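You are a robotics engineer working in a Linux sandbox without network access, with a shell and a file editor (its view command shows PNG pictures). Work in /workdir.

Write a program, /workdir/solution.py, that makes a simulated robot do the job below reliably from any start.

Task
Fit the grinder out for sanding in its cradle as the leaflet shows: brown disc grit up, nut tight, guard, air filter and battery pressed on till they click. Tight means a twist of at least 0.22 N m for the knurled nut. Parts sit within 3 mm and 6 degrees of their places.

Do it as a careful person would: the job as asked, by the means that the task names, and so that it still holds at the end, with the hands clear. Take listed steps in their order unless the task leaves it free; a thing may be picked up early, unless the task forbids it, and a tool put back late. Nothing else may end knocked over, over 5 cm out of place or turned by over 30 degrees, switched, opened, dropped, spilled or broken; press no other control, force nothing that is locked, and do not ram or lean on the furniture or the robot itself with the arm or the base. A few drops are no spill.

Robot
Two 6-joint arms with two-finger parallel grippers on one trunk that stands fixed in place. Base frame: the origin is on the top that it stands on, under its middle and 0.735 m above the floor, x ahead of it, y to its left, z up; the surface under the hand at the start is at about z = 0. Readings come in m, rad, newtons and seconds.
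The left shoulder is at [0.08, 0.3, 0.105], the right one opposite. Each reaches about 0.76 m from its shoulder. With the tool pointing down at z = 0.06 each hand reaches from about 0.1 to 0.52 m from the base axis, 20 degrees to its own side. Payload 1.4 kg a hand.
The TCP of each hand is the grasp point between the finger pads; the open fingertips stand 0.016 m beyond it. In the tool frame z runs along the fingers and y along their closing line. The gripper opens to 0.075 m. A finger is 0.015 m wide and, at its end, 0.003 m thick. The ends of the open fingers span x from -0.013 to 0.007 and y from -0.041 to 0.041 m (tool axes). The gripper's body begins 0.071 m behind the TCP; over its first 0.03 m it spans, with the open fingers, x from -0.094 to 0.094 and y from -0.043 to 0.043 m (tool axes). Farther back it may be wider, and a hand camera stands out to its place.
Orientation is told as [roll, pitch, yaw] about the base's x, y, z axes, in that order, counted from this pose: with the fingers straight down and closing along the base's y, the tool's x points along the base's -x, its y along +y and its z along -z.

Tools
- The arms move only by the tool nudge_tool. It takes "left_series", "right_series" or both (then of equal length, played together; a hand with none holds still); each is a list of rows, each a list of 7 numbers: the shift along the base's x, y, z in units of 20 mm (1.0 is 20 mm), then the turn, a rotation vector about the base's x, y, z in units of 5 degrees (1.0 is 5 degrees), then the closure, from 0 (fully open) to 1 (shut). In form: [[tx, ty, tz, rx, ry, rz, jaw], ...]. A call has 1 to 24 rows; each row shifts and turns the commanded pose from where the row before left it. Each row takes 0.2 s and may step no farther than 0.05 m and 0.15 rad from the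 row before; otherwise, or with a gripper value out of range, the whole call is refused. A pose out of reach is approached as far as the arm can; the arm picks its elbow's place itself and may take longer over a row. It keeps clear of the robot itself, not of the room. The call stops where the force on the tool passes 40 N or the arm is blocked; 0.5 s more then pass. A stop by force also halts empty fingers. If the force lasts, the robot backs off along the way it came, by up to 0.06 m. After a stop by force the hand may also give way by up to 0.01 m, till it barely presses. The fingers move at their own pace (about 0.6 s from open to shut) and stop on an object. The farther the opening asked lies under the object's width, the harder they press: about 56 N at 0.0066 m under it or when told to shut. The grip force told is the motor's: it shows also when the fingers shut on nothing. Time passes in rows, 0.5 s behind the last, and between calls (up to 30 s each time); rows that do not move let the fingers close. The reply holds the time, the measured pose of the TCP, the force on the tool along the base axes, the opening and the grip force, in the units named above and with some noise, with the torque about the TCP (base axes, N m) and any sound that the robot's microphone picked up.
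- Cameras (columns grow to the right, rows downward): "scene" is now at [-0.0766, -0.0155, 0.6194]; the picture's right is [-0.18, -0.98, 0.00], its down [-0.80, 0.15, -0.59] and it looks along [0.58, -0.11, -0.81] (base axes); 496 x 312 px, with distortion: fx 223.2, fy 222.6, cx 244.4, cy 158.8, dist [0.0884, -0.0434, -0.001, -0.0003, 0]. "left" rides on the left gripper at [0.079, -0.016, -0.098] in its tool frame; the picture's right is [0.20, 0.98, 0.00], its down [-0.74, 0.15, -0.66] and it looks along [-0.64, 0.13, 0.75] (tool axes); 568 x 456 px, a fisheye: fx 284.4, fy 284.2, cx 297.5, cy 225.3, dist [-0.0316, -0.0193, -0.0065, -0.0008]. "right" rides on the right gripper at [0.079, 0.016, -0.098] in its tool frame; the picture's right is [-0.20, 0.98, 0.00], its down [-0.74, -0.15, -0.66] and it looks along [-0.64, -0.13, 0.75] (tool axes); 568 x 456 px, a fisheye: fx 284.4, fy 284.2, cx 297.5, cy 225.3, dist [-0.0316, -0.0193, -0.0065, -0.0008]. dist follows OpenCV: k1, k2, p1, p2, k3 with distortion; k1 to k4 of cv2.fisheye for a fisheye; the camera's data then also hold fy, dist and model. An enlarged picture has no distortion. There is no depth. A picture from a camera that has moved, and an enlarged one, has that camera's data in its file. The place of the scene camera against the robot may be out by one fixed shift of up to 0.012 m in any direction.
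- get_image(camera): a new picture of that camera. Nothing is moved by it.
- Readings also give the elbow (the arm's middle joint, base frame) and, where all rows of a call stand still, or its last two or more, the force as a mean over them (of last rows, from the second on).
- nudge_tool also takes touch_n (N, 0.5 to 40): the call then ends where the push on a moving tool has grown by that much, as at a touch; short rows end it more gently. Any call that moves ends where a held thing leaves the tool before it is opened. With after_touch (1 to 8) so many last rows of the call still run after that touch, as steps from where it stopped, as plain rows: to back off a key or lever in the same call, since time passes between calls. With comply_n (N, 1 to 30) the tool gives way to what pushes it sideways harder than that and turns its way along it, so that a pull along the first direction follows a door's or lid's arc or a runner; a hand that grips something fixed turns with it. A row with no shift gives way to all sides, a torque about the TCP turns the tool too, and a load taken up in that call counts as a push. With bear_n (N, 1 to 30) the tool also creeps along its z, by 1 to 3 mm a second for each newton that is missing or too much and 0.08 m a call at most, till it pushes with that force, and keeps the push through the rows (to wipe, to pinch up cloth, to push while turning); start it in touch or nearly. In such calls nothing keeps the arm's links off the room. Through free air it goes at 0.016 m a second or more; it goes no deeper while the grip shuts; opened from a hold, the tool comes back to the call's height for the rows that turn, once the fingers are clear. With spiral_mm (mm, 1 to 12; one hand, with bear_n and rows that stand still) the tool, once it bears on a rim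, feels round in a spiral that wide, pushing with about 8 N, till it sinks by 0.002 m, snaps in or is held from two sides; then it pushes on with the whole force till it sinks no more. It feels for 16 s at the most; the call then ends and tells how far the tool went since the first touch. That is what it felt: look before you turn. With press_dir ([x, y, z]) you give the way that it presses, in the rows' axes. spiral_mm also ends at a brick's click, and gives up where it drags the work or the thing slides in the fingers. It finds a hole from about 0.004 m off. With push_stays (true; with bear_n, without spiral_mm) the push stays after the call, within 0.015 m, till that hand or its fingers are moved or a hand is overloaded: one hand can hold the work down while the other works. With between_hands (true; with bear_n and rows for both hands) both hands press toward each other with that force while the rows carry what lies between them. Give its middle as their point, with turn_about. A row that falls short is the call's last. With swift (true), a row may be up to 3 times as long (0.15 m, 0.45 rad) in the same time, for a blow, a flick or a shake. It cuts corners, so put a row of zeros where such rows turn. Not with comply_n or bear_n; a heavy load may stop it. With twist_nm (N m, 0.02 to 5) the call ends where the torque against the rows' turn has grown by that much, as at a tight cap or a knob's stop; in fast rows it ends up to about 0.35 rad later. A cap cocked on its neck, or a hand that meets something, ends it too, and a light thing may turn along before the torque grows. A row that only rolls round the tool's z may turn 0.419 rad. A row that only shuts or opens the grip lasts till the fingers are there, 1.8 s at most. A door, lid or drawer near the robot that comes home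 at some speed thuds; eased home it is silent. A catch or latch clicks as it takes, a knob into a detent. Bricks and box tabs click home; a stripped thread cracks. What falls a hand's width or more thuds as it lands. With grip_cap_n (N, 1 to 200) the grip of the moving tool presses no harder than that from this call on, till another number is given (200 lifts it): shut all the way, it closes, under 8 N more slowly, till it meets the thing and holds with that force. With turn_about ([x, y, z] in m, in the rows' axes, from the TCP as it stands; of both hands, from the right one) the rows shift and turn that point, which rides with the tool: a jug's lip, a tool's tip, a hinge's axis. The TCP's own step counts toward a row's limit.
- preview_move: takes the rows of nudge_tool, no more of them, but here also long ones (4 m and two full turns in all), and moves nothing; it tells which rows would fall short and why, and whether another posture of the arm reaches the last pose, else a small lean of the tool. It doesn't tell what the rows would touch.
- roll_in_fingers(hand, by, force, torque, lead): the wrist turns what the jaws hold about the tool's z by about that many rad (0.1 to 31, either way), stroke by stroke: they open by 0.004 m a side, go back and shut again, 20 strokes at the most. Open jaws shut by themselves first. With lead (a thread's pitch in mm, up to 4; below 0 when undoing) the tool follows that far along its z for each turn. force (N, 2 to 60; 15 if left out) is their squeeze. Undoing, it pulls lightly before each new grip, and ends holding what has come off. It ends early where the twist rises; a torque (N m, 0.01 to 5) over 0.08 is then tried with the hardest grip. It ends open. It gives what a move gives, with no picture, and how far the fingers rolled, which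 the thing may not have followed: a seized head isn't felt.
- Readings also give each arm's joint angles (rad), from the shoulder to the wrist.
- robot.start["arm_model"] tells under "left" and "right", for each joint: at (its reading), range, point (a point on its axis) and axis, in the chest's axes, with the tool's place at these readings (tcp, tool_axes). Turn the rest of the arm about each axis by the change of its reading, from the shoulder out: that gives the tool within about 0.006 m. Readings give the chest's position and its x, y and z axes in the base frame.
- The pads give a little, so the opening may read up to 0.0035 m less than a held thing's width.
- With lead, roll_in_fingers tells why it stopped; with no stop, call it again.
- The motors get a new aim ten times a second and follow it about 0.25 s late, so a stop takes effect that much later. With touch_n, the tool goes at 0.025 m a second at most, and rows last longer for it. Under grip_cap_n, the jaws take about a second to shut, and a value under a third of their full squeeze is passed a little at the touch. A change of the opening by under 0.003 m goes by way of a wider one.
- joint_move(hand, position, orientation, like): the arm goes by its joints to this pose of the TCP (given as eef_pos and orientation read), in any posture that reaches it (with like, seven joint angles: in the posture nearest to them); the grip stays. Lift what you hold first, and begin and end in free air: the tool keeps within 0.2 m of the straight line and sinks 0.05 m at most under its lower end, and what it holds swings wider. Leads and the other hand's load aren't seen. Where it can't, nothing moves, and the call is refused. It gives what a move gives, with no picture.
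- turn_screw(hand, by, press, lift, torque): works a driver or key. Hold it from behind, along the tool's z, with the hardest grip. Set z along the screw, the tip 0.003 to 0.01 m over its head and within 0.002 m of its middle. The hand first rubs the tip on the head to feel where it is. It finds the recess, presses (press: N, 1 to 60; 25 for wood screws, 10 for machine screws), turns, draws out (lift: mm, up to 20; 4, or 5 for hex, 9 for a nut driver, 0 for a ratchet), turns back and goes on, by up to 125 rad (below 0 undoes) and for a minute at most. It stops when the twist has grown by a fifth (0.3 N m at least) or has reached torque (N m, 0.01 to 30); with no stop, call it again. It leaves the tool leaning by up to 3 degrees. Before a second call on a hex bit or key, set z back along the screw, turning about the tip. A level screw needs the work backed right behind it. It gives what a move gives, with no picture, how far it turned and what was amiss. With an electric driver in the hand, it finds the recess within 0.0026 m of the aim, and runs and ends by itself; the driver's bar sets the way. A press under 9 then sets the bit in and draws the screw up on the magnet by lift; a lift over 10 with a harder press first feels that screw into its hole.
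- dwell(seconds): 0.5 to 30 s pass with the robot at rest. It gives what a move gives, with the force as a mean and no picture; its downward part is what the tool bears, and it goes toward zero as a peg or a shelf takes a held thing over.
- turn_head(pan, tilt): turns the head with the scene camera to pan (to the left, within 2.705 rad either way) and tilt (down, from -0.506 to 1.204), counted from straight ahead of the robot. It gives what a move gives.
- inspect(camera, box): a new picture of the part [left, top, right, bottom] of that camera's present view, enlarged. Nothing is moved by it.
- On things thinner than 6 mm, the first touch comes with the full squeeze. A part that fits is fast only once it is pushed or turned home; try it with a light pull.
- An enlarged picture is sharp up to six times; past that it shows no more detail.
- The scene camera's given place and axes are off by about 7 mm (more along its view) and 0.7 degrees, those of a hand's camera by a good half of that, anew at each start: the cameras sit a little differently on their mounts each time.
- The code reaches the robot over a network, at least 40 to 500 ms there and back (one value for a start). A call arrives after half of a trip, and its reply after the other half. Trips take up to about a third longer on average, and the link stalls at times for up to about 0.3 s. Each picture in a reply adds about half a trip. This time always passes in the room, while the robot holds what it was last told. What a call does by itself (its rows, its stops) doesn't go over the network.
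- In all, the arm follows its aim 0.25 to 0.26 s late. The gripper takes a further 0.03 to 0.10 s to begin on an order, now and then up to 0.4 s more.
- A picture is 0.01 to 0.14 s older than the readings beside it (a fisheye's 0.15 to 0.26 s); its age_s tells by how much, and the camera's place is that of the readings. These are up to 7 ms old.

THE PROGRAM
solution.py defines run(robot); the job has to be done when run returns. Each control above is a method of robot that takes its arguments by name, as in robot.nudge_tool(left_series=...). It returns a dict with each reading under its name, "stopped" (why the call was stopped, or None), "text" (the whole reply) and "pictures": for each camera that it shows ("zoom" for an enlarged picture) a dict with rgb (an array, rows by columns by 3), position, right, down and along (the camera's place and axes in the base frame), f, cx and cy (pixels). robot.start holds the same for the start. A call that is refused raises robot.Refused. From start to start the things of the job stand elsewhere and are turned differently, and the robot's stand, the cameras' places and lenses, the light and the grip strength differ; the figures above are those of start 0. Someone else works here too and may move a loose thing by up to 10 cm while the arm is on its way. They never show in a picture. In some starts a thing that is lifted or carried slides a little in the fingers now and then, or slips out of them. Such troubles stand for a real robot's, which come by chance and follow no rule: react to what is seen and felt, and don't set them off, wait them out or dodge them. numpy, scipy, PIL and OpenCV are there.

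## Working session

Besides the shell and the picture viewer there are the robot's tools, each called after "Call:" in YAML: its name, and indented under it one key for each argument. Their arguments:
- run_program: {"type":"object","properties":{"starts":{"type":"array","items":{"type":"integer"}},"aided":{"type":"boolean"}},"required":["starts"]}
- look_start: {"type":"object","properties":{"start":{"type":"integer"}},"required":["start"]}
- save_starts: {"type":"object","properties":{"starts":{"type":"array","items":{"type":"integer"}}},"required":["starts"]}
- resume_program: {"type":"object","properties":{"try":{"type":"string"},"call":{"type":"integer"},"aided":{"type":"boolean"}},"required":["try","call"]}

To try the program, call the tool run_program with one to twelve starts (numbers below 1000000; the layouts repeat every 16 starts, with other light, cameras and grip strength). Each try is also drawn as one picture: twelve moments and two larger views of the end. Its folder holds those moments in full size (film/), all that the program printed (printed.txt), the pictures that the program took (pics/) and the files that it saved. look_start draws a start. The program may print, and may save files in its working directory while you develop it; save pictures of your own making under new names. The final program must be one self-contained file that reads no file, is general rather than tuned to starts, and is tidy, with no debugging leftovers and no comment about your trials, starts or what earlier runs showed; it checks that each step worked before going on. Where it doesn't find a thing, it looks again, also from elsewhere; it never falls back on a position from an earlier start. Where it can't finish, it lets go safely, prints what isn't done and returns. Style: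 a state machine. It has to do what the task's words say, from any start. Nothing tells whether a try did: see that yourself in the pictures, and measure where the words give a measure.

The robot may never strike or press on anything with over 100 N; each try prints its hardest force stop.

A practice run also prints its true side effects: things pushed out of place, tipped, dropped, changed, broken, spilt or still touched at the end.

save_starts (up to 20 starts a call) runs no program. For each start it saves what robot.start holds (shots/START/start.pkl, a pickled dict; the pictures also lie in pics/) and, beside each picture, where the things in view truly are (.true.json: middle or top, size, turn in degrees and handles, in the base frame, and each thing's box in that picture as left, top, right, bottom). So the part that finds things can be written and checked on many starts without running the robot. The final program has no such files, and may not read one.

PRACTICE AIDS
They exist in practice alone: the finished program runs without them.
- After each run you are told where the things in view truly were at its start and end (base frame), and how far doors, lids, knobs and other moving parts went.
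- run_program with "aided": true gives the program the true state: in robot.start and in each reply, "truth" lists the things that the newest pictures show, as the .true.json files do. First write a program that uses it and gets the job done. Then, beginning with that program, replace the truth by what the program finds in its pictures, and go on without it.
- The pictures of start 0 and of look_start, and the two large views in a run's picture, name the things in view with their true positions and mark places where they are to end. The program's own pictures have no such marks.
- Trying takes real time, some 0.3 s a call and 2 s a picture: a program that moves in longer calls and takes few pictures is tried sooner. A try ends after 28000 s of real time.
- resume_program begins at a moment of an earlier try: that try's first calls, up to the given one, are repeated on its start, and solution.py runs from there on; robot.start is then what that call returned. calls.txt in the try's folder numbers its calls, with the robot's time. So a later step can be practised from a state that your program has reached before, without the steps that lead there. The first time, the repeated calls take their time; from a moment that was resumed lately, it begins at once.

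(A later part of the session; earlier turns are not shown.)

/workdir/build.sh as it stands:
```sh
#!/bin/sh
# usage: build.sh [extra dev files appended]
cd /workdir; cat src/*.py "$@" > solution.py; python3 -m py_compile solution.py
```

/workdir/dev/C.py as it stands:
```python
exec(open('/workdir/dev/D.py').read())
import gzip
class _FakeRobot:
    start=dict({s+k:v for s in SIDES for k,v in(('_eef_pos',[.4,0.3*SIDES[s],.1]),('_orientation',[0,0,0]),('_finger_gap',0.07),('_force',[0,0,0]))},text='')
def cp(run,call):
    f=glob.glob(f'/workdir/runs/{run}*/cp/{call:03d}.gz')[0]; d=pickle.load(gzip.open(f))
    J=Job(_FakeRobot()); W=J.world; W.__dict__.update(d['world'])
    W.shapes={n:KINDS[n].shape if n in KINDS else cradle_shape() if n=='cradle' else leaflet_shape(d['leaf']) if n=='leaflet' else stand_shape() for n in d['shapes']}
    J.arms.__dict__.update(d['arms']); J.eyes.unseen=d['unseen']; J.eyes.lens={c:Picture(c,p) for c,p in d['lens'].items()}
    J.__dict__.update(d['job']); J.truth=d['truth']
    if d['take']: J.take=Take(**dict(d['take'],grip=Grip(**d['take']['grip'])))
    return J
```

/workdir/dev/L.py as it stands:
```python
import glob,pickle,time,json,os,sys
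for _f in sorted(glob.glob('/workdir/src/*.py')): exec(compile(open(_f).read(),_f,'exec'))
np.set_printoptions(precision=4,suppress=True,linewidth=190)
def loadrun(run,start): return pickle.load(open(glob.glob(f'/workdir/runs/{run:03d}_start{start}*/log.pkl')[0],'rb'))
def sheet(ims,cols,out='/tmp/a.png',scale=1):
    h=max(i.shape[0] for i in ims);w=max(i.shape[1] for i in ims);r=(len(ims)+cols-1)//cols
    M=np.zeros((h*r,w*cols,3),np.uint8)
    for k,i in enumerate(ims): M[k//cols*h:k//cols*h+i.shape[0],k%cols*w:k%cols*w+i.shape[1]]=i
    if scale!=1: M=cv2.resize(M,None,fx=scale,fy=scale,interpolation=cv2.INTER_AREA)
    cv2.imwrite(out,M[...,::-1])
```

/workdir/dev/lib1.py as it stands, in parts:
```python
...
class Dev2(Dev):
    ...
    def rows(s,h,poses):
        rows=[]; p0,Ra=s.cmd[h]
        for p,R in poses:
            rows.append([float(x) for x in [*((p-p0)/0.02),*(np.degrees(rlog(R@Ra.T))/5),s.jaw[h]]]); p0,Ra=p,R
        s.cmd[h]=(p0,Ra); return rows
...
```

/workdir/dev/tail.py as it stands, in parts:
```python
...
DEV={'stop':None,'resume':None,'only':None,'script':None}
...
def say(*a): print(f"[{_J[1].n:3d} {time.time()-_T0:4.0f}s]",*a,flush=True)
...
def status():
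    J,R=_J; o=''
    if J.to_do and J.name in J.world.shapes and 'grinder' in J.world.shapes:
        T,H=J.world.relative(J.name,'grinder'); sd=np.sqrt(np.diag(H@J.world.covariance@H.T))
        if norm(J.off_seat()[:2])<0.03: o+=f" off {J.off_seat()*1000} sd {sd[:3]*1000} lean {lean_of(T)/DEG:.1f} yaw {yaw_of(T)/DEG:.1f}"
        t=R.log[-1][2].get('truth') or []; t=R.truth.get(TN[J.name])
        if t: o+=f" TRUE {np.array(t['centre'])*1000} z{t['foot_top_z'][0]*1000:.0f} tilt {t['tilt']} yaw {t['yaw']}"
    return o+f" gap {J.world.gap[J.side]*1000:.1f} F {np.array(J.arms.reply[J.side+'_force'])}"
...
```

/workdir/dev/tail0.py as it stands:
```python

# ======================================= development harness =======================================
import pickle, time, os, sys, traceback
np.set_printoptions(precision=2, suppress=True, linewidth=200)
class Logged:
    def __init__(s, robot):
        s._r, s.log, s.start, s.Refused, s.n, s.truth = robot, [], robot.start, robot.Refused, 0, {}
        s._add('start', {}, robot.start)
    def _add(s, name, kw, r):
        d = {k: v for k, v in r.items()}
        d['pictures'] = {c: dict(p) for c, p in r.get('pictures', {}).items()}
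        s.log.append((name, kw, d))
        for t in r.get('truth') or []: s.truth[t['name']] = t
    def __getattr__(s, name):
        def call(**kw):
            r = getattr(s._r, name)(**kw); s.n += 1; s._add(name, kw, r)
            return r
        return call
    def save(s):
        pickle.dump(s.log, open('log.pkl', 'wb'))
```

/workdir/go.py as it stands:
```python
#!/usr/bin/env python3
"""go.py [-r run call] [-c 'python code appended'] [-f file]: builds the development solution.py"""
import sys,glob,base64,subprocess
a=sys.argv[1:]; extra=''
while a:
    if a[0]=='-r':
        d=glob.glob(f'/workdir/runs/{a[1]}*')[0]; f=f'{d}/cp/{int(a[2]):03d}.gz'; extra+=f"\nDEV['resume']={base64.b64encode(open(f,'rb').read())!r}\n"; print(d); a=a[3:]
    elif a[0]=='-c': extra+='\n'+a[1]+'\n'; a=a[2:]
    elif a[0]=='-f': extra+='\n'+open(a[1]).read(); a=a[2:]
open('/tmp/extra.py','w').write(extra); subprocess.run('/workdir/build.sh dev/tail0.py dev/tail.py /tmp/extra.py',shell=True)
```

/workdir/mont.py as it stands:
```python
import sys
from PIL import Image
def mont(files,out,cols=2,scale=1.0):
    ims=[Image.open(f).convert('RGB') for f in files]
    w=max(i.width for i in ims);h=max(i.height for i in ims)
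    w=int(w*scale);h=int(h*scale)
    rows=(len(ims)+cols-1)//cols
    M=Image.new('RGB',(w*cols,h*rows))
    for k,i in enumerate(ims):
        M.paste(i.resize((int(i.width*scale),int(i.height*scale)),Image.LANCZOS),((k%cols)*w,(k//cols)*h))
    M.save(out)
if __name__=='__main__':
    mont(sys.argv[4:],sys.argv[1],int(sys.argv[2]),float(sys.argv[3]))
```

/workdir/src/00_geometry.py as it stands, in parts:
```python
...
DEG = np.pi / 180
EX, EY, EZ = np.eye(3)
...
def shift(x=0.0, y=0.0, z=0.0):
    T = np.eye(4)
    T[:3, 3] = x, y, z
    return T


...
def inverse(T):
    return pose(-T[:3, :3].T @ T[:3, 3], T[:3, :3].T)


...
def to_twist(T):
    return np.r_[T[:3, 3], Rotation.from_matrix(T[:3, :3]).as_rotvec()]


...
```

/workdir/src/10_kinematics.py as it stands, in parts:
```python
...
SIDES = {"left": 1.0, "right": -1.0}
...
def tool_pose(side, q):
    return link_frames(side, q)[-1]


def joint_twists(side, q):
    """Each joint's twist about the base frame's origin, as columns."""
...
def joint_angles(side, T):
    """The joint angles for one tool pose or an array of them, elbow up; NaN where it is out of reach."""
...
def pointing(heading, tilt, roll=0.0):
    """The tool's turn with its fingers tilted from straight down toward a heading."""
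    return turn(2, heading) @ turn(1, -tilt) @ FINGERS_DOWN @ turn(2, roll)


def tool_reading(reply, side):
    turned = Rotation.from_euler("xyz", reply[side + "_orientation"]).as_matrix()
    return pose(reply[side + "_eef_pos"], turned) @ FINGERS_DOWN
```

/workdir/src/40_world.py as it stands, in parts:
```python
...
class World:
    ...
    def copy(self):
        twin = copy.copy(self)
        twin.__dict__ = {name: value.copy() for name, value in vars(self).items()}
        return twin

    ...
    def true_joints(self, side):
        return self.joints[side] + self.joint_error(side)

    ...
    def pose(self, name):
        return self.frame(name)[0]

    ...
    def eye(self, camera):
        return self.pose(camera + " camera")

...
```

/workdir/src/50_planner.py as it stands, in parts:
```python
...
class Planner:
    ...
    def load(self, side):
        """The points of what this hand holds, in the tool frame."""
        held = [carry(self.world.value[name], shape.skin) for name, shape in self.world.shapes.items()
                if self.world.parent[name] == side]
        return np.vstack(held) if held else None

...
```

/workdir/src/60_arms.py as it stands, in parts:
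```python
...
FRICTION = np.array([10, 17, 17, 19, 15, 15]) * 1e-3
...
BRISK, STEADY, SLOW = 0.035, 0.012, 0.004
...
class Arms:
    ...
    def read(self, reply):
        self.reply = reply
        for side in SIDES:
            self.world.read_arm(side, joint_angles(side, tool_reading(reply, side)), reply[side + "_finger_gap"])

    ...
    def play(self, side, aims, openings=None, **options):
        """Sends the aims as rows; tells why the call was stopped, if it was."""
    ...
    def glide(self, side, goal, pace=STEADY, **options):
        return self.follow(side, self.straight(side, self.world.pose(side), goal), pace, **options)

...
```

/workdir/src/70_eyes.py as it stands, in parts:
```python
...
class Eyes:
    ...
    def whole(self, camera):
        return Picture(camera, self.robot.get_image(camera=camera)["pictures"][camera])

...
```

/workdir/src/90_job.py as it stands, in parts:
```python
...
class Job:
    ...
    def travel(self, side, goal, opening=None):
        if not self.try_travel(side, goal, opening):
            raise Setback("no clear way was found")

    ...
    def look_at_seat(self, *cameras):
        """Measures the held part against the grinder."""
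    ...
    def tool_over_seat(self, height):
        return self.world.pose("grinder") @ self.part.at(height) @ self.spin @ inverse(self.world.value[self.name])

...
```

Call:
resume_program:
  try: "010_start2"
  call: 10
  aided: true

```text
start 2: the program ran to its end; ended at 76 s after 23 calls; force stops 0; side effects: ag guard is still touched; picture: runs/011_start2/film.png
truly, at the start (base frame, m): steel flange middle [0.266, -0.083, 0.004], turned -161.0 degrees; red backing pad middle [0.28, 0.24, 0.069], turned -90.0 degrees; brown sanding disc middle [0.42, 0.24, 0.061], turned -90.0 degrees; black guard middle [0.259, -0.251, 0.027], turned -76.0 degrees; knurled nut middle [0.465, 0.019, 0.007], turned 35.0 degrees; orange air filter middle [0.257, 0.081, 0.022], turned 110.0 degrees; battery pack middle [0.512, -0.233, 0.05], turned 68.0 degrees; blue sanding disc middle [0.36, 0.37, 0.061], turned -90.0 degrees; cordless grinder middle [0.411, -0.006, 0.096], turned -90.0 degrees; torch middle [0.67, 0.44, 0.022], turned -102.0 degrees; lid middle [0.67, -0.47, 0.153], turned -80.0 degrees; penetrating oil can middle [0.67, -0.47, 0.081], turned -80.0 degrees; leaflet middle [0.636, 0.059, 0.133], turned -85.0 degrees
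truly, at the end (base frame, m): steel flange middle [0.266, -0.083, 0.004], turned -161.0 degrees; red backing pad middle [0.28, 0.24, 0.069], turned -90.0 degrees; brown sanding disc middle [0.42, 0.24, 0.061], turned -90.0 degrees; black guard middle [0.359, 0.079, 0.141], turned -90.0 degrees; knurled nut middle [0.465, 0.019, 0.007], turned 35.0 degrees; orange air filter middle [0.257, 0.081, 0.022], turned 110.0 degrees; battery pack middle [0.512, -0.233, 0.05], turned 68.0 degrees; cordless grinder middle [0.411, -0.006, 0.096], turned -90.0 degrees; leaflet middle [0.636, 0.059, 0.133], turned -85.0 degrees; blue sanding disc middle [0.36, 0.37, 0.061], turned -90.0 degrees
 0.05 -0.05]
[ 12   28s] == grasp ['guard'] right  TRUE [ 259. -251.   27.] z0 tilt 0 yaw -76.0 gap 24.0 F [ 0.2 -0.9  2.6]
[ 14   32s]     track right guard q0.76 n156 d [0.49 0.44 0.36] [ 0.09 -0.07  0.05]
[ 16   35s] == lift ['guard'] right  TRUE [ 259. -253.   28.] z-2 tilt 3 yaw -74.0 gap 2.8 F [ 0.9 -1.   3. ]
[ 18   40s]     track right guard q0.76 n84 d [ 0.33 -2.3   2.44] [-1.33  1.8   1.35]
[ 18   40s] == carry ['guard'] right  TRUE [ 254. -253.   79.] z48 tilt 3 yaw -74.0 gap 2.8 F [-0.2  0.3 -5. ]
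[ 21   54s]     track scene grinder q0.73 n253 d [-1.14 -0.3  -0.  ] [ 0.22 -0.47  0.06]
[ 21   54s]     track scene guard q0.77 n200 d [ 2.84 -3.77 -2.57] [-0.56 -0.16  1.29]
[ 22   58s]     track right grinder q0.72 n119 d [ 0.62 -1.29 -0.78] [-0.44 -0.19 -0.27]
[ 22   58s]     track right guard q0.75 n84 d [-0.08  0.04  0.13] [-0.04  0.09 -0.17]
[ 22   58s]   seat  off [ 5.17 -4.55 77.11] sd [0.29 0.35 0.37] lean 1.4 yaw 1.1 TRUE [354.  73. 210.] z182 tilt 1 yaw -89.0 gap 2.9 F [-6.5 -6.7 -7.8]
[ 22   58s] == align ['guard'] right  off [ 5.17 -4.55 77.11] sd [0.29 0.35 0.37] lean 1.4 yaw 1.1 TRUE [354.  73. 210.] z182 tilt 1 yaw -89.0 gap 2.9 F [-6.5 -6.7 -7.8]
[ 26   79s]     track right grinder q0.77 n95 d [-1.05  1.85  3.52] [ 0.26  0.46 -0.15]
[ 26   79s]     track right guard q0.75 n81 d [-0.04  0.07  0.06] [ 0.13  0.21 -0.06]
[ 27   81s]     track scene grinder q0.70 n153 d [-0.21 -0.31  0.16] [ 0.06 -0.09  0.15]
[ 27   81s]     track scene guard q0.76 n192 d [ 0.61 -0.18  0.22] [-0.27  0.01  0.15]
[ 27   81s]   seat  off [ 0.93  1.35 15.61] sd [0.15 0.26 0.25] lean 0.9 yaw 0.1 TRUE [361.  77. 149.] z121 tilt 0 yaw -90.0 gap 2.9 F [6.4 6.1 3.5]
[ 31   95s]     track right grinder q0.78 n82 d [-0.21  0.23  0.99] [0.05 0.1  0.02]
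[ 31   96s]     track right guard q0.72 n81 d [-0.23  0.14  0.05] [ 0.14  0.22 -0.08]
[ 31   96s]   seat  off [-0.03  0.54 19.6 ] sd [0.32 0.36 0.33] lean 0.5 yaw 0.3 TRUE [360.  77. 153.] z124 tilt 1 yaw -90.0 gap 2.9 F [7.  6.  2.7]
[ 31   96s] == insert ['guard'] right  off [-0.03  0.54 19.6 ] sd [0.32 0.36 0.33] lean 0.5 yaw 0.3 TRUE [360.  77. 153.] z124 tilt 1 yaw -90.0 gap 2.9 F [7.  6.  2.7]
[ 33  100s]     track right grinder q0.71 n103 d [ 0.18  0.3  -0.91] [-0.21 -0.49  0.48]
[ 33  100s]     track right guard q0.70 n81 d [-0.04  0.02  0.08] [ 0.04  0.11 -0.04]
[ 33  100s]   seat  off [-0.72 -0.53  9.72] sd [0.3  0.3  0.28] lean 0.9 yaw -0.8 TRUE [359.  79. 141.] z113 tilt 1 yaw -90.0 gap 2.9 F [6.5 5.7 2.5]
```

View /workdir/runs/011_start2/film.png

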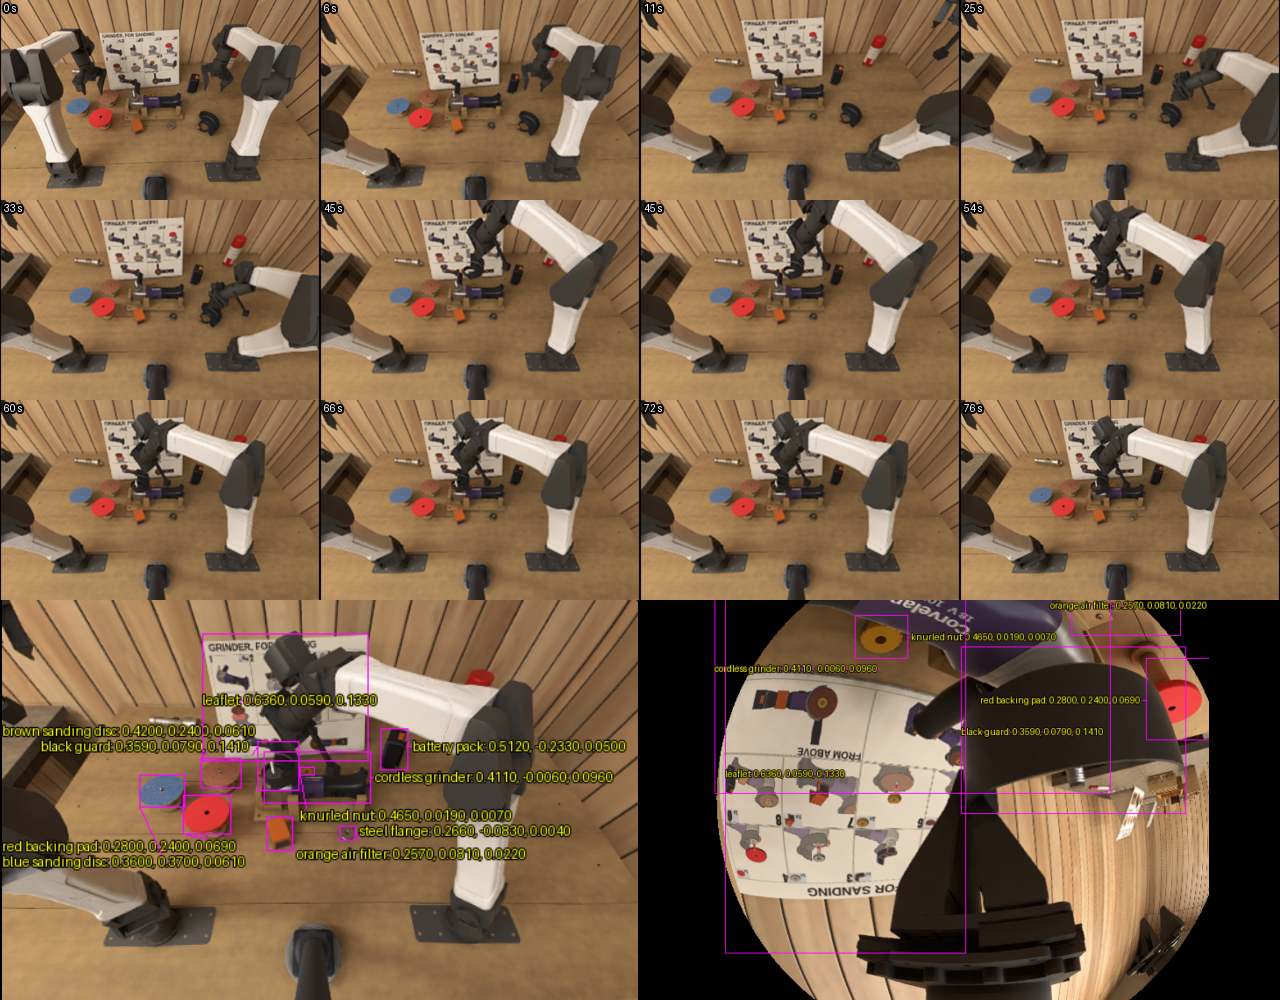

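```bash
cd /workdir; ls runs/011_start2 runs/011_start2/ov runs/011_start2/cp; python3 mont.py /tmp/a.png 3 0.8 runs/011_start2/ov/{018,021,022,026,027,033}.jpg; cat runs/011_start2/calls.txt | cut -c1-150 | tail -12
```

```text
runs/011_start2:
calls.txt
cp
film
film.png
log.pkl
ov
pics
printed.txt
solution.py

runs/011_start2/cp:
010.gz
012.gz
016.gz
018.gz
022.gz
031.gz

runs/011_start2/ov:
012.jpg
014.jpg
018.jpg
021.jpg
022.jpg
026.jpg
027.jpg
031.jpg
033.jpg
22 47.6 s get_image
23 54.0 s nudge_tool
24 59.6 s nudge_tool
25 60.8 s nudge_tool
26 61.1 s get_image
27 62.0 s inspect
28 65.9 s nudge_tool
29 69.1 s nudge_tool
30 72.3 s nudge_tool
31 72.5 s get_image
32 75.8 s nudge_tool
33 76.1 s get_image
```

View /tmp/a.png

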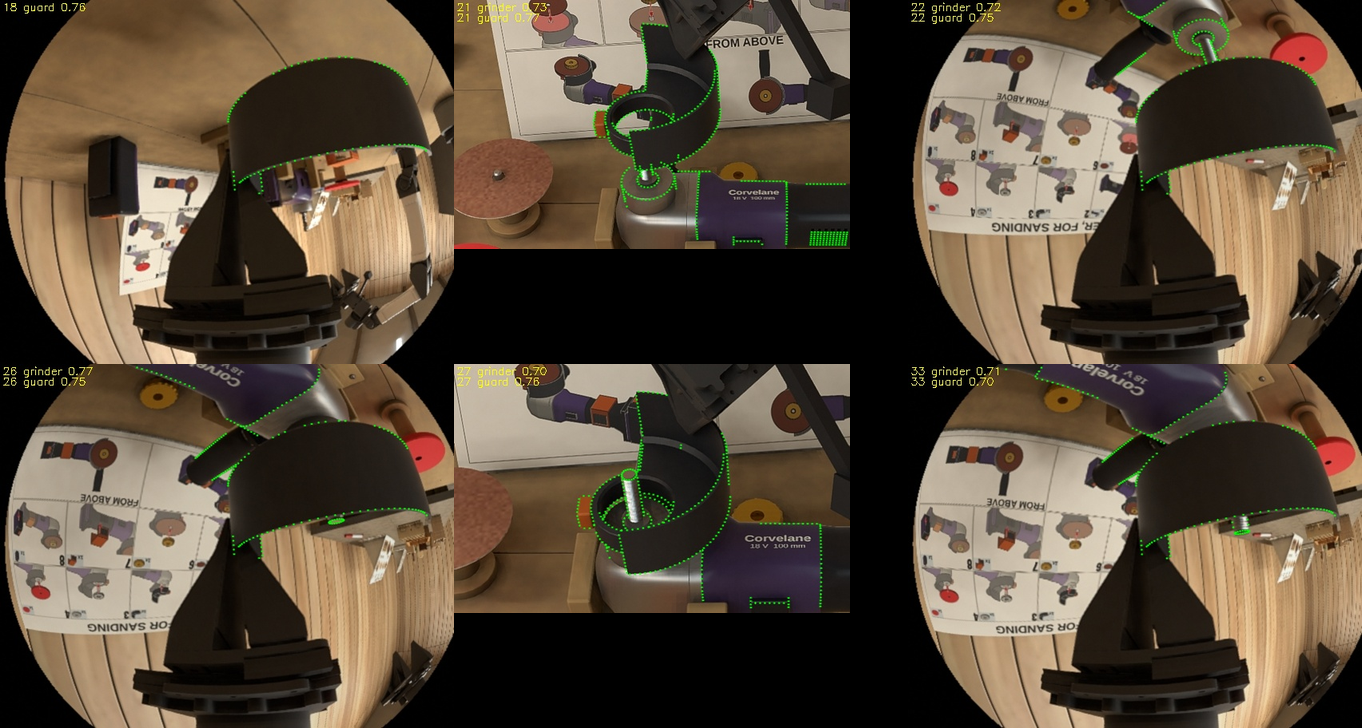

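```bash
cd /workdir; cat > /tmp/s.py <<'EOF'
def script(J,state):
    A,W,side=J.arms,J.world,J.side
    A.glide(side,J.tool_over_seat(0.110),SLOW,free=False); say(status())
    for k in range(10):
        st=A.play(side,[shift(z=-0.002*(i+1))@A.aim[side] for i in range(2)]); 
        J.eyes.whole('scene'); say(k,(A.aim[side]-tool_pose(side,W.joints[side]))[:3,3]*1000,status())
        if st or A.clicks: break
    J.look_at_seat('scene',side)
    say(A.reply['text'])
DEV['script']=script
EOF
./go.py -r 011 31 -f /tmp/s.py
```

```text
/workdir/runs/011_start2
```

Call:
resume_program:
  try: "011_start2"
  call: 31
  aided: true

```text
start 2: the program ran to its end; ended at 93 s after 23 calls; force stops 0; side effects: ag guard is still touched; picture: runs/012_start2/film.png
truly, at the start (base frame, m): steel flange middle [0.266, -0.083, 0.004], turned -161.0 degrees; red backing pad middle [0.28, 0.24, 0.069], turned -90.0 degrees; brown sanding disc middle [0.42, 0.24, 0.061], turned -90.0 degrees; black guard middle [0.259, -0.251, 0.027], turned -76.0 degrees; knurled nut middle [0.465, 0.019, 0.007], turned 35.0 degrees; orange air filter middle [0.257, 0.081, 0.022], turned 110.0 degrees; battery pack middle [0.512, -0.233, 0.05], turned 68.0 degrees; blue sanding disc middle [0.36, 0.37, 0.061], turned -90.0 degrees; cordless grinder middle [0.411, -0.006, 0.096], turned -90.0 degrees; torch middle [0.67, 0.44, 0.022], turned -102.0 degrees; lid middle [0.67, -0.47, 0.153], turned -80.0 degrees; penetrating oil can middle [0.67, -0.47, 0.081], turned -80.0 degrees; leaflet middle [0.636, 0.059, 0.133], turned -85.0 degrees
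truly, at the end (base frame, m): steel flange middle [0.266, -0.083, 0.004], turned -161.0 degrees; red backing pad middle [0.28, 0.24, 0.069], turned -90.0 degrees; brown sanding disc middle [0.42, 0.24, 0.061], turned -90.0 degrees; black guard middle [0.359, 0.078, 0.132], turned -91.0 degrees; knurled nut middle [0.465, 0.019, 0.007], turned 35.0 degrees; orange air filter middle [0.257, 0.081, 0.022], turned 110.0 degrees; battery pack middle [0.512, -0.233, 0.05], turned 68.0 degrees; cordless grinder middle [0.411, -0.006, 0.096], turned -90.0 degrees; leaflet middle [0.636, 0.059, 0.133], turned -85.0 degrees; blue sanding disc middle [0.36, 0.37, 0.061], turned -90.0 degrees
84s] 3 [-0.91  4.67  6.9 ]  off [-1.97  0.68  0.19] sd [1.13 1.28 1.29] lean 1.6 yaw -0.6 TRUE [359.  78. 132.] z102 tilt 2 yaw -91.0 gap 3.0 F [6.5 4.1 5.2]
[ 42   88s] 4 [-0.81  4.87  3.4 ]  off [-1.93  0.9  -0.31] sd [1.17 1.33 1.33] lean 1.8 yaw -0.7 TRUE [359.  78. 132.] z102 tilt 2 yaw -91.0 gap 3.0 F [6.  5.3 6.3]
[ 44   92s] 5 [-0.61  4.87 -0.2 ]  off [-2.35  1.08 -0.45] sd [1.22 1.38 1.38] lean 2.5 yaw -0.7 TRUE [359.  78. 132.] z102 tilt 2 yaw -91.0 gap 3.3 F [5.3 5.4 7.1]
[ 46   96s] 6 [-0.71  4.77 -4.  ]  off [-2.6   1.4  -0.64] sd [1.23 1.4  1.39] lean 2.8 yaw -0.7 TRUE [359.  78. 132.] z102 tilt 2 yaw -91.0 gap 3.3 F [5.6 3.6 7.8]
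[ 48  100s] 7 [-0.71  4.67 -7.8 ]  off [-3.01  1.75 -0.76] sd [1.26 1.43 1.42] lean 3.2 yaw -0.8 TRUE [359.  78. 132.] z102 tilt 2 yaw -91.0 gap 3.3 F [4.2 2.8 8.7]
[ 50  105s] 8 [ -0.71   4.67 -11.7 ]  off [-3.28  2.03 -0.77] sd [1.28 1.46 1.44] lean 3.7 yaw -0.7 TRUE [359.  78. 132.] z102 tilt 2 yaw -91.0 gap 3.3 F [4.1 2.4 9.6]
[ 52  109s] 9 [ -0.51   4.67 -15.8 ]  off [-3.76  2.32 -0.54] sd [1.31 1.49 1.46] lean 4.4 yaw -0.7 TRUE [359.  78. 132.] z102 tilt 2 yaw -91.0 gap 3.3 F [ 3.6  2.9 10.4]
[ 53  111s]     track scene grinder q0.67 n181 d [-0.08 -0.12  0.05] [-0.01  0.04  0.06]
[ 53  111s]     track scene guard q0.77 n181 d [ 3.16 -2.72  0.16] [-2.81 -2.07  0.55]
[ 54  115s]     track right grinder q0.65 n78 d [0.77 0.28 0.26] [-0.29 -0.56  0.16]
[ 54  115s]     track right guard q0.74 n84 d [-0.62  1.03  0.1 ] [ 0.09  0.13 -0.08]
[ 54  115s]   seat  off [-0.58 -0.41 -0.77] sd [0.34 0.35 0.35] lean 1.8 yaw -0.3 TRUE [359.  78. 132.] z102 tilt 2 yaw -91.0 gap 3.3 F [ 3.6  2.9 10.4]
[ 54  115s] clock: 90.7
left_eef_pos: [0.3494, 0.465, 0.3873]
left_orientation: [0.028, -0.985, 0.496]
left_force: [-0.3, -0.9, -0.3]
left_wrist_torque: [0.0, 0.04, 0.03]
left_finger_gap: 0.0751
left_gripper_force: 0.1
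left_joint angles: [-0.51, -0.112, 0.0, 1.073, 1.194, 1.587, -0.007]
left_elbow: [0.054, 0.2948, 0.3668]
right_eef_pos: [0.4021, 0.0556, 0.1588]
right_orientation: [-0.134, -0.756, 1.014]
right_force: [3.6, 2.9, 10.4]
right_wrist_torque: [-0.5, 0.67, 0.21]
right_finger_gap: 0.0033
right_gripper_force: 56.1
right_joint angles: [0.817, 0.333, 0.0, 1.445, 0.597, 1.569, -0.143]
right_elbow: [0.1322, -0.2238, 0.3538]
right joints allow a turn about the tool's z of: [2.269, -1.92]
chest position: [0.0001, -0.0003, 0.105]
chest axes: [[1.0, 0.0, 0.0001], [0.0, 1.0, 0.0], [-0.0001, 0.0, 1.0]]
head pan, tilt: [-0.002, 0.948]
```

```bash
cd /workdir; head -12 runs/012_start2/printed.txt | cut -c1-260; python3 - <<'EOF'
exec(open('/workdir/dev/L.py').read())
L=loadrun(12,2)
for n,k,d in L[1:8]:
    if n=='nudge_tool': print([l for l in d['text'].split('\n') if not l.startswith(('left_','chest','head'))], d.keys())
EOF
```

```text
[ 32   71s]  off [-1.04 -0.01  4.22] sd [0.84 0.96 0.88] lean 0.3 yaw -0.6 TRUE [359.  79. 137.] z109 tilt 1 yaw -90.0 gap 3.0 F [7.  5.8 2.8]
[ 34   74s] 0 [-1.51  4.87 17.4 ]  off [-0.87  0.26  1.02] sd [0.94 1.06 1.  ] lean 0.3 yaw -0.6 TRUE [359.  79. 133.] z105 tilt 1 yaw -91.0 gap 3.0 F [7.2 5.1 2.6]
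[ 36   78s] 1 [-1.41  4.77 13.8 ]  off [-1.37  0.68  0.84] sd [1.03 1.16 1.14] lean 0.8 yaw -0.7 TRUE [359.  79. 133.] z105 tilt 1 yaw -90.0 gap 3.0 F [6.1 5.9 3.4]
[ 38   81s] 2 [-1.21  4.87  9.9 ]  off [-1.49  0.71  0.97] sd [1.08 1.22 1.23] lean 1.2 yaw -0.6 TRUE [359.  79. 133.] z104 tilt 2 yaw -90.0 gap 3.0 F [6.3 5.1 3. ]
[ 40   84s] 3 [-0.91  4.67  6.9 ]  off [-1.97  0.68  0.19] sd [1.13 1.28 1.29] lean 1.6 yaw -0.6 TRUE [359.  78. 132.] z102 tilt 2 yaw -91.0 gap 3.0 F [6.5 4.1 5.2]
[ 42   88s] 4 [-0.81  4.87  3.4 ]  off [-1.93  0.9  -0.31] sd [1.17 1.33 1.33] lean 1.8 yaw -0.7 TRUE [359.  78. 132.] z102 tilt 2 yaw -91.0 gap 3.0 F [6.  5.3 6.3]
[ 44   92s] 5 [-0.61  4.87 -0.2 ]  off [-2.35  1.08 -0.45] sd [1.22 1.38 1.38] lean 2.5 yaw -0.7 TRUE [359.  78. 132.] z102 tilt 2 yaw -91.0 gap 3.3 F [5.3 5.4 7.1]
[ 46   96s] 6 [-0.71  4.77 -4.  ]  off [-2.6   1.4  -0.64] sd [1.23 1.4  1.39] lean 2.8 yaw -0.7 TRUE [359.  78. 132.] z102 tilt 2 yaw -91.0 gap 3.3 F [5.6 3.6 7.8]
[ 48  100s] 7 [-0.71  4.67 -7.8 ]  off [-3.01  1.75 -0.76] sd [1.26 1.43 1.42] lean 3.2 yaw -0.8 TRUE [359.  78. 132.] z102 tilt 2 yaw -91.0 gap 3.3 F [4.2 2.8 8.7]
[ 50  105s] 8 [ -0.71   4.67 -11.7 ]  off [-3.28  2.03 -0.77] sd [1.28 1.46 1.44] lean 3.7 yaw -0.7 TRUE [359.  78. 132.] z102 tilt 2 yaw -91.0 gap 3.3 F [4.1 2.4 9.6]
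[ 52  109s] 9 [ -0.51   4.67 -15.8 ]  off [-3.76  2.32 -0.54] sd [1.31 1.49 1.46] lean 4.4 yaw -0.7 TRUE [359.  78. 132.] z102 tilt 2 yaw -91.0 gap 3.3 F [ 3.6  2.9 10.4]
[ 53  111s]     track scene grinder q0.67 n181 d [-0.08 -0.12  0.05] [-0.01  0.04  0.06]
['clock: 74.8', 'right_eef_pos: [0.4029, 0.0556, 0.165]', 'right_orientation: [-0.116, -0.688, 1.004]', 'right_force: [7.0, 5.8, 2.8]', 'right_wrist_torque: [-0.06, 0.02, 0.1]', 'right_finger_gap: 0.003', 'right_gripper_force: 55.5', 'right_joint angles: [0.815, 0.401, 0.0, 1.293, 0.754, 1.566, -0.145]', 'right_elbow: [0.141, -0.2095, 0.3484]', "right joints allow a turn about the tool's z of: [2.269, -1.92]"] dict_keys(['stopped', 'text', 'clock', 'left_eef_pos', 'left_orientation', 'left_force', 'left_wrist_torque', 'left_finger_gap', 'left_gripper_force', 'left_joint angles', 'left_elbow', 'right_eef_pos', 'right_orientation', 'right_force', 'right_wrist_torque', 'right_finger_gap', 'right_gripper_force', 'right_joint angles', 'right_elbow', "right joints allow a turn about the tool's z of", 'chest position', 'chest axes', 'head pan, tilt', 'truth', 'pictures'])
['clock: 76.0', 'right_eef_pos: [0.4031, 0.0554, 0.1616]', 'right_orientation: [-0.116, -0.688, 1.004]', 'right_force: [7.2, 5.1, 2.6]', 'right_wrist_torque: [-0.09, 0.04, 0.09]', 'right_finger_gap: 0.003', 'right_gripper_force: 55.5', 'right_joint angles: [0.815, 0.398, 0.0, 1.311, 0.737, 1.567, -0.145]', 'right_elbow: [0.1462, -0.2104, 0.3507]', "right joints allow a turn about the tool's z of: [2.269, -1.92]"] dict_keys(['stopped', 'text', 'clock', 'left_eef_pos', 'left_orientation', 'left_force', 'left_wrist_torque', 'left_finger_gap', 'left_gripper_force', 'left_joint angles', 'left_elbow', 'right_eef_pos', 'right_orientation', 'right_force', 'right_wrist_torque',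 'right_finger_gap', 'right_gripper_force', 'right_joint angles', 'right_elbow', "right joints allow a turn about the tool's z of", 'chest position', 'chest axes', 'head pan, tilt', 'truth', 'pictures'])
['clock: 77.6', 'right_eef_pos: [0.403, 0.0555, 0.1612]', 'right_orientation: [-0.119, -0.696, 1.004]', 'right_force: [6.1, 5.9, 3.4]', 'right_wrist_torque: [-0.12, 0.1, 0.08]', 'right_finger_gap: 0.003', 'right_gripper_force: 56.3', 'right_joint angles: [0.815, 0.391, 0.0, 1.326, 0.719, 1.567, -0.145]', 'right_elbow: [0.1439, -0.2097, 0.3493]', "right joints allow a turn about the tool's z of: [2.269, -1.92]"] dict_keys(['stopped', 'text', 'clock', 'left_eef_pos', 'left_orientation', 'left_force', 'left_wrist_torque', 'left_finger_gap', 'left_gripper_force', 'left_joint angles', 'left_elbow', 'right_eef_pos', 'right_orientation', 'right_force', 'right_wrist_torque', 'right_finger_gap', 'right_gripper_force', 'right_joint angles', 'right_elbow', "right joints allow a turn about the tool's z of", 'chest position', 'chest axes', 'head pan, tilt', 'truth', 'pictures'])
['clock: 79.3', 'right_eef_pos: [0.4028, 0.0554, 0.1611]', 'right_orientation: [-0.12, -0.702, 1.006]', 'right_force: [6.3, 5.1, 3.0]', 'right_wrist_torque: [-0.12, 0.12, 0.11]', 'right_finger_gap: 0.003', 'right_gripper_force: 56.7', 'right_joint angles: [0.815, 0.384, 0.0, 1.34, 0.707, 1.567, -0.145]', 'right_elbow: [0.1442, -0.2103, 0.3489]', "right joints allow a turn about the tool's z of: [2.269, -1.92]"] dict_keys(['stopped', 'text', 'clock', 'left_eef_pos', 'left_orientation', 'left_force', 'left_wrist_torque', 'left_finger_gap', 'left_gripper_force', 'left_joint angles', 'left_elbow', 'right_eef_pos', 'right_orientation', 'right_force', 'right_wrist_torque', 'right_finger_gap', 'right_gripper_force',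 'right_joint angles', 'right_elbow', "right joints allow a turn about the tool's z of", 'chest position', 'chest axes', 'head pan, tilt', 'truth', 'pictures'])
```

```bash
cd /workdir; cat > /tmp/t.py <<'EOF'
exec(open('/workdir/dev/C.py').read())
J=cp('011',31); side='right'; aim=J.arms.aim[side].copy()
L=loadrun(12,2); rows=[]
for n,k,d in L[1:]:
    if n!='nudge_tool': continue
    for r in k['right_series']:
        aim[:3,3]+=np.array(r[:3])*0.02; aim[:3,:3]=Rotation.from_rotvec(np.array(r[3:6])*5*DEG).as_matrix()@aim[:3,:3]
    T=tool_reading(d,side); q=joint_angles(side,T); qa=joint_angles(side,aim)
    F=np.array(d['right_force']); M=np.array(d['right_wrist_torque'])
    tau=joint_twists(side,q).T@np.r_[F,M+np.cross(T[:3,3],F)]
    print((qa-q)*1000,tau); rows.append((qa-q,tau))
e=np.array([r[0] for r in rows]); t=np.array([r[1] for r in rows])
for j in range(6): print(j,np.polyfit(e[:,j],t[:,j],1))
print(J.arms.sag)
EOF
python3 /tmp/t.py
```

```text
[  9.749  -29.0996  -5.3153 -17.3713   8.0045  14.7519] [-0.4004 -0.7284 -2.635  -2.1962  0.1214 -0.1985]
[ 10.421  -29.92    -1.7664 -20.1024   8.4354  15.2676] [-0.7191 -0.6497 -2.4891 -2.0578  0.2363 -0.2191]
[  9.4658 -24.0251   0.2603 -19.7254   6.0028  13.5651] [-0.0648 -0.9791 -2.708  -2.0518  0.0039 -0.1391]
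[  9.6657 -19.211    6.1062 -24.352    7.304   14.5003] [-0.3807 -0.801  -2.4715 -1.893   0.0883 -0.1786]
[  9.0939 -13.6287   6.8123 -23.621    7.6007  13.952 ] [-0.7871 -1.8643 -3.187  -2.0225  0.1831 -0.1852]
[  8.2737 -10.778   15.0438 -31.323    4.5203  12.9582] [-0.2077 -1.8121 -3.168  -1.7258  0.0411 -0.1723]
[  8.7463  -0.2852   8.9135 -23.7629   6.884   13.2848] [ 0.1143 -2.1608 -3.3681 -1.6934 -0.1325 -0.1271]
[  8.4367   2.2127  18.4031 -31.5374   5.9382  13.2804] [-0.5485 -2.5609 -3.4379 -1.5632  0.0916 -0.2468]
[  7.9704   7.7808  22.1857 -33.7298   4.6382  12.027 ] [-0.2951 -3.0536 -3.4817 -1.3498 -0.0659 -0.1814]
[  8.1341  14.6961  24.0196 -34.3452   5.2636  12.5606] [-0.3864 -3.4987 -3.7756 -1.4036 -0.0147 -0.2165]
[  7.9108  26.5339  17.335  -26.3187   5.3577  12.1032] [-0.0781 -3.8539 -4.1002 -1.5134 -0.1191 -0.1417]
0 [-129.5088    0.811 ]
1 [-60.5574  -2.4135]
2 [-45.0158  -2.7073]
3 [-44.3488  -2.9239]
4 [57.3181 -0.3251]
5 [-9.6866 -0.0518]
{'left': array([ 0.0005,  0.0147,  0.0183,  0.0015, -0.0172,  0.0053]), 'right': array([ 0.0018, -0.0156, -0.0143, -0.0055, -0.0026,  0.0105])}
```

```bash
cd /workdir; cat > /tmp/t.py <<'EOF'
exec(open('/workdir/dev/C.py').read())
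import matplotlib; matplotlib.use('Agg'); import matplotlib.pyplot as plt
fig,ax=plt.subplots(2,6,figsize=(16,6))
for run,start in ((3,0),(4,2),(5,12),(6,28),(9,2)):
  L=loadrun(run,start)
  for i,side in enumerate(SIDES):
    aim=tool_reading(L[0][2],side); rows=[]
    for n,k,d in L[1:]:
        if n!='nudge_tool' or side+'_series' not in k or not k[side+'_series']: continue
        for r in k[side+'_series']:
            aim[:3,3]+=np.array(r[:3])*0.02; aim[:3,:3]=Rotation.from_rotvec(np.array(r[3:6])*5*DEG).as_matrix()@aim[:3,:3]
        T=tool_reading(d,side); q=joint_angles(side,T); qa=joint_angles(side,aim)
        F=np.array(d[side+'_force']); M=np.array(d[side+'_wrist_torque'])
        tau=joint_twists(side,q).T@np.r_[F,M+np.cross(T[:3,3],F)]
        if np.abs(qa-q).max()<0.08: rows.append((qa-q,tau))
    if len(rows)<5: continue
    e=np.array([r[0] for r in rows]); t=np.array([r[1] for r in rows])
    for j in range(6): ax[i,j].plot(e[:,j]*1000,t[:,j],'.',ms=3)
    print(run,side,len(rows),np.array([np.polyfit(e[:,j],t[:,j],1)[0] for j in range(6)]))
plt.tight_layout(); plt.savefig('/tmp/a.png',dpi=80)
EOF
python3 /tmp/t.py
```

```text
Traceback (most recent call last):
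  File "/tmp/t.py", line 2, in <module>
    import matplotlib; matplotlib.use('Agg'); import matplotlib.pyplot as plt
    ^^^^^^^^^^^^^^^^^
ModuleNotFoundError: No module named 'matplotlib'
```

View /tmp/a.png

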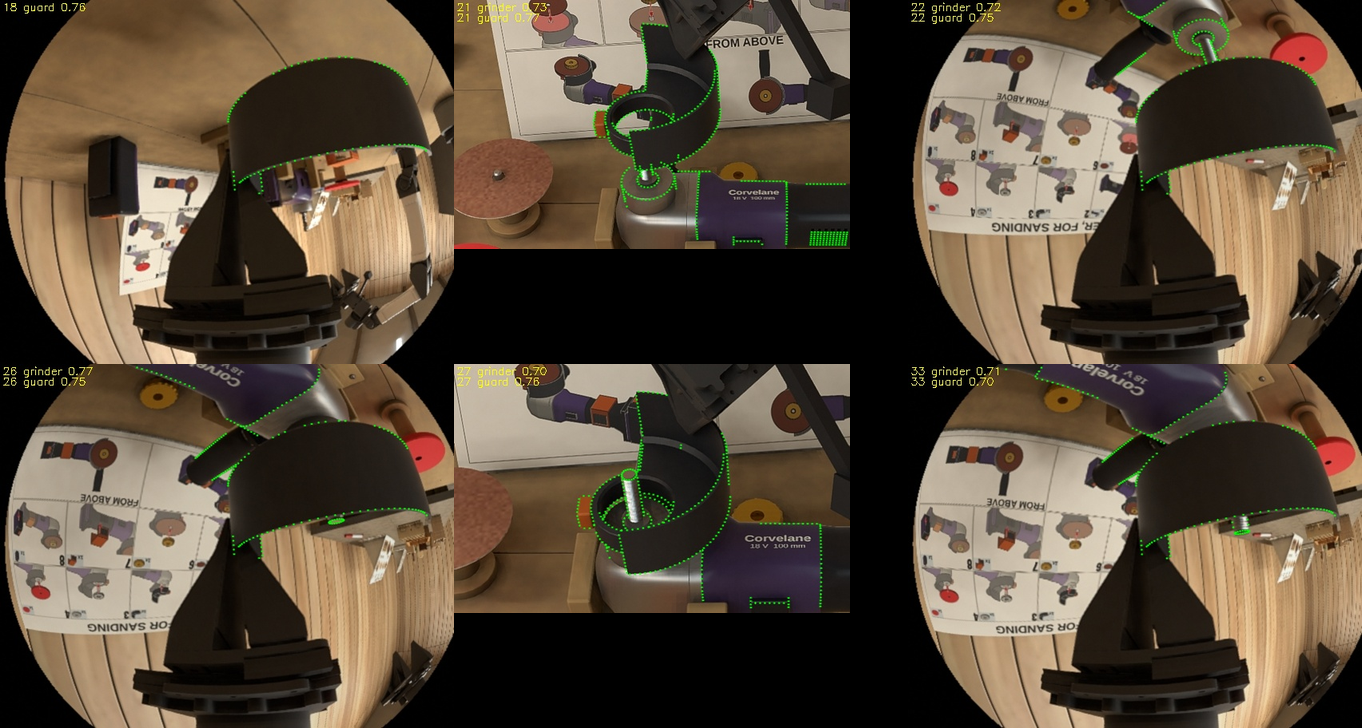

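```bash
cd /workdir; sed -i -e '/matplotlib/d' -e '/plt\./d' -e '/ax\[i,j\]/d' /tmp/t.py; cat >> /tmp/t.py <<'EOF'
    de=np.diff(e,axis=0); dt=np.diff(t,axis=0); print('   diff',(de*dt).sum(0)/(de*de).sum(0),'corr',np.array([np.corrcoef(de[:,j],dt[:,j])[0,1] for j in range(6)]))
EOF
python3 /tmp/t.py
```

```text
4 left 12 [-20.1102  39.0875 -73.1195   8.3427   5.4378  -1.046 ]
   diff [-22.5039  27.6399 -64.8897  -4.1973   4.1228  -0.6182] corr [-0.8703  0.7605 -0.8885 -0.1035  0.5635 -0.2612]
4 right 17 [-24.4699  41.4848 -92.1517  30.866    2.3163  -2.6634]
   diff [-15.7004  42.4322 -91.9261  34.027    4.1569  -1.8519] corr [-0.266   0.9229 -0.9501  0.5121  0.3385 -0.3604]
5 left 42 [ -46.7333   27.1159 -110.9128   45.0243   11.3924   -9.2687]
   diff [-39.7029 -16.8969 -42.4485  -3.2557   7.2458  -6.1327] corr [-0.4445 -0.2852 -0.3477 -0.0595  0.2929 -0.6075]
5 right 44 [ -33.5274   30.327  -101.599    41.3503    8.9268   -3.7525]
   diff [-23.308    5.9512 -76.5367  -5.4163   3.3621  -1.9718] corr [-0.3294  0.1163 -0.5512 -0.0749  0.2819 -0.3488]
6 left 8 [-27.5912  31.8872 -84.9599  23.1021  -0.7765   0.9189]
   diff [ -27.5153   36.6785 -111.1346   27.4077    2.0846    0.158 ] corr [-0.7159  0.4469 -0.8935  0.6197  0.2065  0.046 ]
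6 right 29 [-31.8016  -2.2857 -70.6174  15.3003   2.5528  -2.7993]
   diff [-32.1077   0.0777 -74.8628  29.1837   1.5309  -2.0914] corr [-0.6699  0.0019 -0.8577  0.7142  0.1307 -0.4825]
9 left 38 [-42.5273  48.8037 -83.536   53.3804   4.6252  -4.3313]
   diff [-41.3889  55.4205 -76.0936  41.9988   2.5279  -3.4404] corr [-0.632   0.8421 -0.8818  0.8607  0.1587 -0.4722]
```

```bash
cd /workdir; cat > /tmp/s.py <<'EOF'
def script(J,state):
    A,W=J.arms,J.world; side='right'; out=[]
    for T in (shift(0.3,-0.2,0.17)@pointing(0.4,0.6),shift(0.36,-0.1,0.22)@pointing(0.9,0.7)):
        J.travel(side,joint_angles(side,T),0.0)
        q0=W.joints[side]+A.sag[side]
        for j in range(6):
            for s in (1,-1):
                qa=q0+s*0.65*FRICTION[j]*np.eye(6)[j]
                A.play(side,[tool_pose(side,qa)]*6); r=A.reply
                out.append((qa,W.joints[side].copy(),r[side+'_force'],r[side+'_wrist_torque']))
    pickle.dump(out,open('k.pkl','wb'))
DEV['script']=script
EOF
./go.py -r 010 10 -f /tmp/s.py
```

```text
/workdir/runs/010_start2
```

Call:
resume_program:
  try: "010_start2"
  call: 10

```text
start 2: the program ran to its end; ended at 71 s after 26 calls; force stops 0; side effects: none; picture: runs/013_start2/film.png
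truly, at the start (base frame, m): steel flange middle [0.266, -0.083, 0.004], turned -161.0 degrees; red backing pad middle [0.28, 0.24, 0.069], turned -90.0 degrees; brown sanding disc middle [0.42, 0.24, 0.061], turned -90.0 degrees; black guard middle [0.259, -0.251, 0.027], turned -76.0 degrees; knurled nut middle [0.465, 0.019, 0.007], turned 35.0 degrees; orange air filter middle [0.257, 0.081, 0.022], turned 110.0 degrees; battery pack middle [0.512, -0.233, 0.05], turned 68.0 degrees; blue sanding disc middle [0.36, 0.37, 0.061], turned -90.0 degrees; cordless grinder middle [0.411, -0.006, 0.096], turned -90.0 degrees; torch middle [0.67, 0.44, 0.022], turned -102.0 degrees; lid middle [0.67, -0.47, 0.153], turned -80.0 degrees; penetrating oil can middle [0.67, -0.47, 0.081], turned -80.0 degrees; leaflet middle [0.636, 0.059, 0.133], turned -85.0 degrees
truly, at the end (base frame, m): steel flange middle [0.266, -0.083, 0.004], turned -161.0 degrees; red backing pad middle [0.28, 0.24, 0.069], turned -90.0 degrees; brown sanding disc middle [0.42, 0.24, 0.061], turned -90.0 degrees; black guard middle [0.259, -0.251, 0.027], turned -76.0 degrees; knurled nut middle [0.465, 0.019, 0.007], turned 35.0 degrees; orange air filter middle [0.257, 0.081, 0.022], turned 110.0 degrees; battery pack middle [0.512, -0.233, 0.05], turned 68.0 degrees; cordless grinder middle [0.411, -0.006, 0.096], turned -90.0 degrees; blue sanding disc middle [0.36, 0.37, 0.061], turned -90.0 degrees; leaflet middle [0.636, 0.059, 0.133], turned -85.0 degrees
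```

```bash
cd /workdir; cat > /tmp/t.py <<'EOF'
exec(open('/workdir/dev/L.py').read())
np.set_printoptions(precision=2)
o=pickle.load(open(glob.glob('runs/013*/k.pkl')[0],'rb')); side='right'
for k in range(0,len(o),2):
    (qa,q,F,M),(qb,p,G,N)=o[k:k+2]; dF=np.subtract(F,G); dM=np.subtract(M,N); T=tool_pose(side,q); de=(qa-q)-(qb-p); j=k//2%6
    tau=joint_twists(side,q).T@np.r_[dF,dM+np.cross(T[:3,3],dF)]
    print(j,de*1000,dF,dM,'tau/de',tau/de[j])
EOF
python3 /tmp/t.py
```

```text
0 [ 8.74  0.6  -1.17  0.53  2.4   0.62] [-0.2 -0.9 -0.7] [-0.04 -0.02  0.04] tau/de [-17.39  15.08  38.14  20.77  16.32 -10.43]
1 [-3.18 22.29 -1.31  1.19 -2.18 -1.84] [-2.5 -0.6 -0.4] [-0.02  0.02  0.07] tau/de [ 8.17 -1.15 28.37 28.58 -4.41 -1.99]
2 [-1.01  1.12 20.24  0.77 -0.55 -0.85] [3.9 0.4 4.8] [0.   0.06 0.07] tau/de [ -11.54  -42.89 -112.64  -61.24    5.96   -4.65]
3 [ 0.45  1.68 -1.76 25.76  1.26  0.37] [-1.2  0.6 -1.1] [ 0.02 -0.11  0.04] tau/de [11.81  3.92 16.68  7.47 -6.53 -0.19]
4 [-0.26 -0.08  0.06  0.06 16.36 -0.22] [-1.1 -0.5 -2.3] [0.04 0.07 0.07] tau/de [ 3.77 32.12 64.67 32.77 -5.04 -1.54]
5 [-0.07  0.11  0.33 -0.41 -1.12 17.76] [ 0.7  0.1 -0.1] [ 0.01 -0.01  0.01] tau/de [-2.06  2.85 -5.91 -8.92  1.13 -0.78]
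0 [ 7.5  -0.22 -0.13 -0.05  1.26  0.48] [ 0.7  0.1 -1.3] [ 0.01 -0.03 -0.02] tau/de [-17.31  64.2   44.11  -3.73  12.89  -2.19]
1 [-1.22 22.89 -2.89  2.71 -1.95 -2.63] [-1.9 -2.   1.3] [-0.01  0.02 -0.03] tau/de [-10.98 -31.03  -1.66  19.47   3.62   1.67]
2 [-0.13 -0.37 22.5  -1.59 -1.88 -1.27] [3.8 2.1 4.9] [ 0.03  0.03 -0.01] tau/de [  -6.01  -51.68 -106.29  -65.32   -2.33   -1.69]
3 [ 1.26  1.19 -1.92 25.37  0.16  0.22] [2.1 0.9 1. ] [ 0.03 -0.06  0.01] tau/de [ -5.38  -5.99 -30.27 -26.31   2.05  -2.85]
4 [ 0.01  1.09 -1.61  1.5  16.38 -1.76] [0.4 0.4 0.1] [0.08 0.04 0.01] tau/de [ 3.11  1.39 -7.48 -8.1  -5.84  2.54]
5 [ 1.5   0.24 -0.54 -0.22  1.6  19.23] [-0.2  0.7  0.9] [-0.08 -0.09  0.05] tau/de [ 15.59 -16.93 -20.04  -9.17  -3.79  -4.63]
```

```bash
cd /workdir; cat > /tmp/s.py <<'EOF'
K=np.array([80,80,80,40,10,10.])
def script(J,state):
    A,W,side=J.arms,J.world,J.side
    A.glide(side,J.tool_over_seat(0.104),SLOW,free=False); say(status())
    q0=joint_angles(side,A.aim[side]); T0=tool_pose(side,W.joints[side]); qs=W.joints[side].copy()
    P=(W.pose('guard')@np.array([0.02,0,0.014,1]))[:3]
    tau=joint_twists(side,W.true_joints(side)).T@np.r_[-EZ,np.cross(P,-EZ)]; last=0
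    for F in (5,10,15,20,25,30,35):
        st=A.play(side,[tool_pose(side,q0+tau*f/K) for f in np.linspace(last,F,4)[[1,2,3,3,3]]]); last=F
        J.eyes.whole('scene'); say(F,(W.joints[side]-qs)*1000,to_twist(inverse(T0)@tool_pose(side,W.joints[side]))*1000,status(),A.reply[side+'_wrist_torque'])
        if st or A.clicks: break
    J.look_at_seat('scene',side)
DEV['script']=script
EOF
./go.py -r 011 31 -f /tmp/s.py
```

```text
/workdir/runs/011_start2
```

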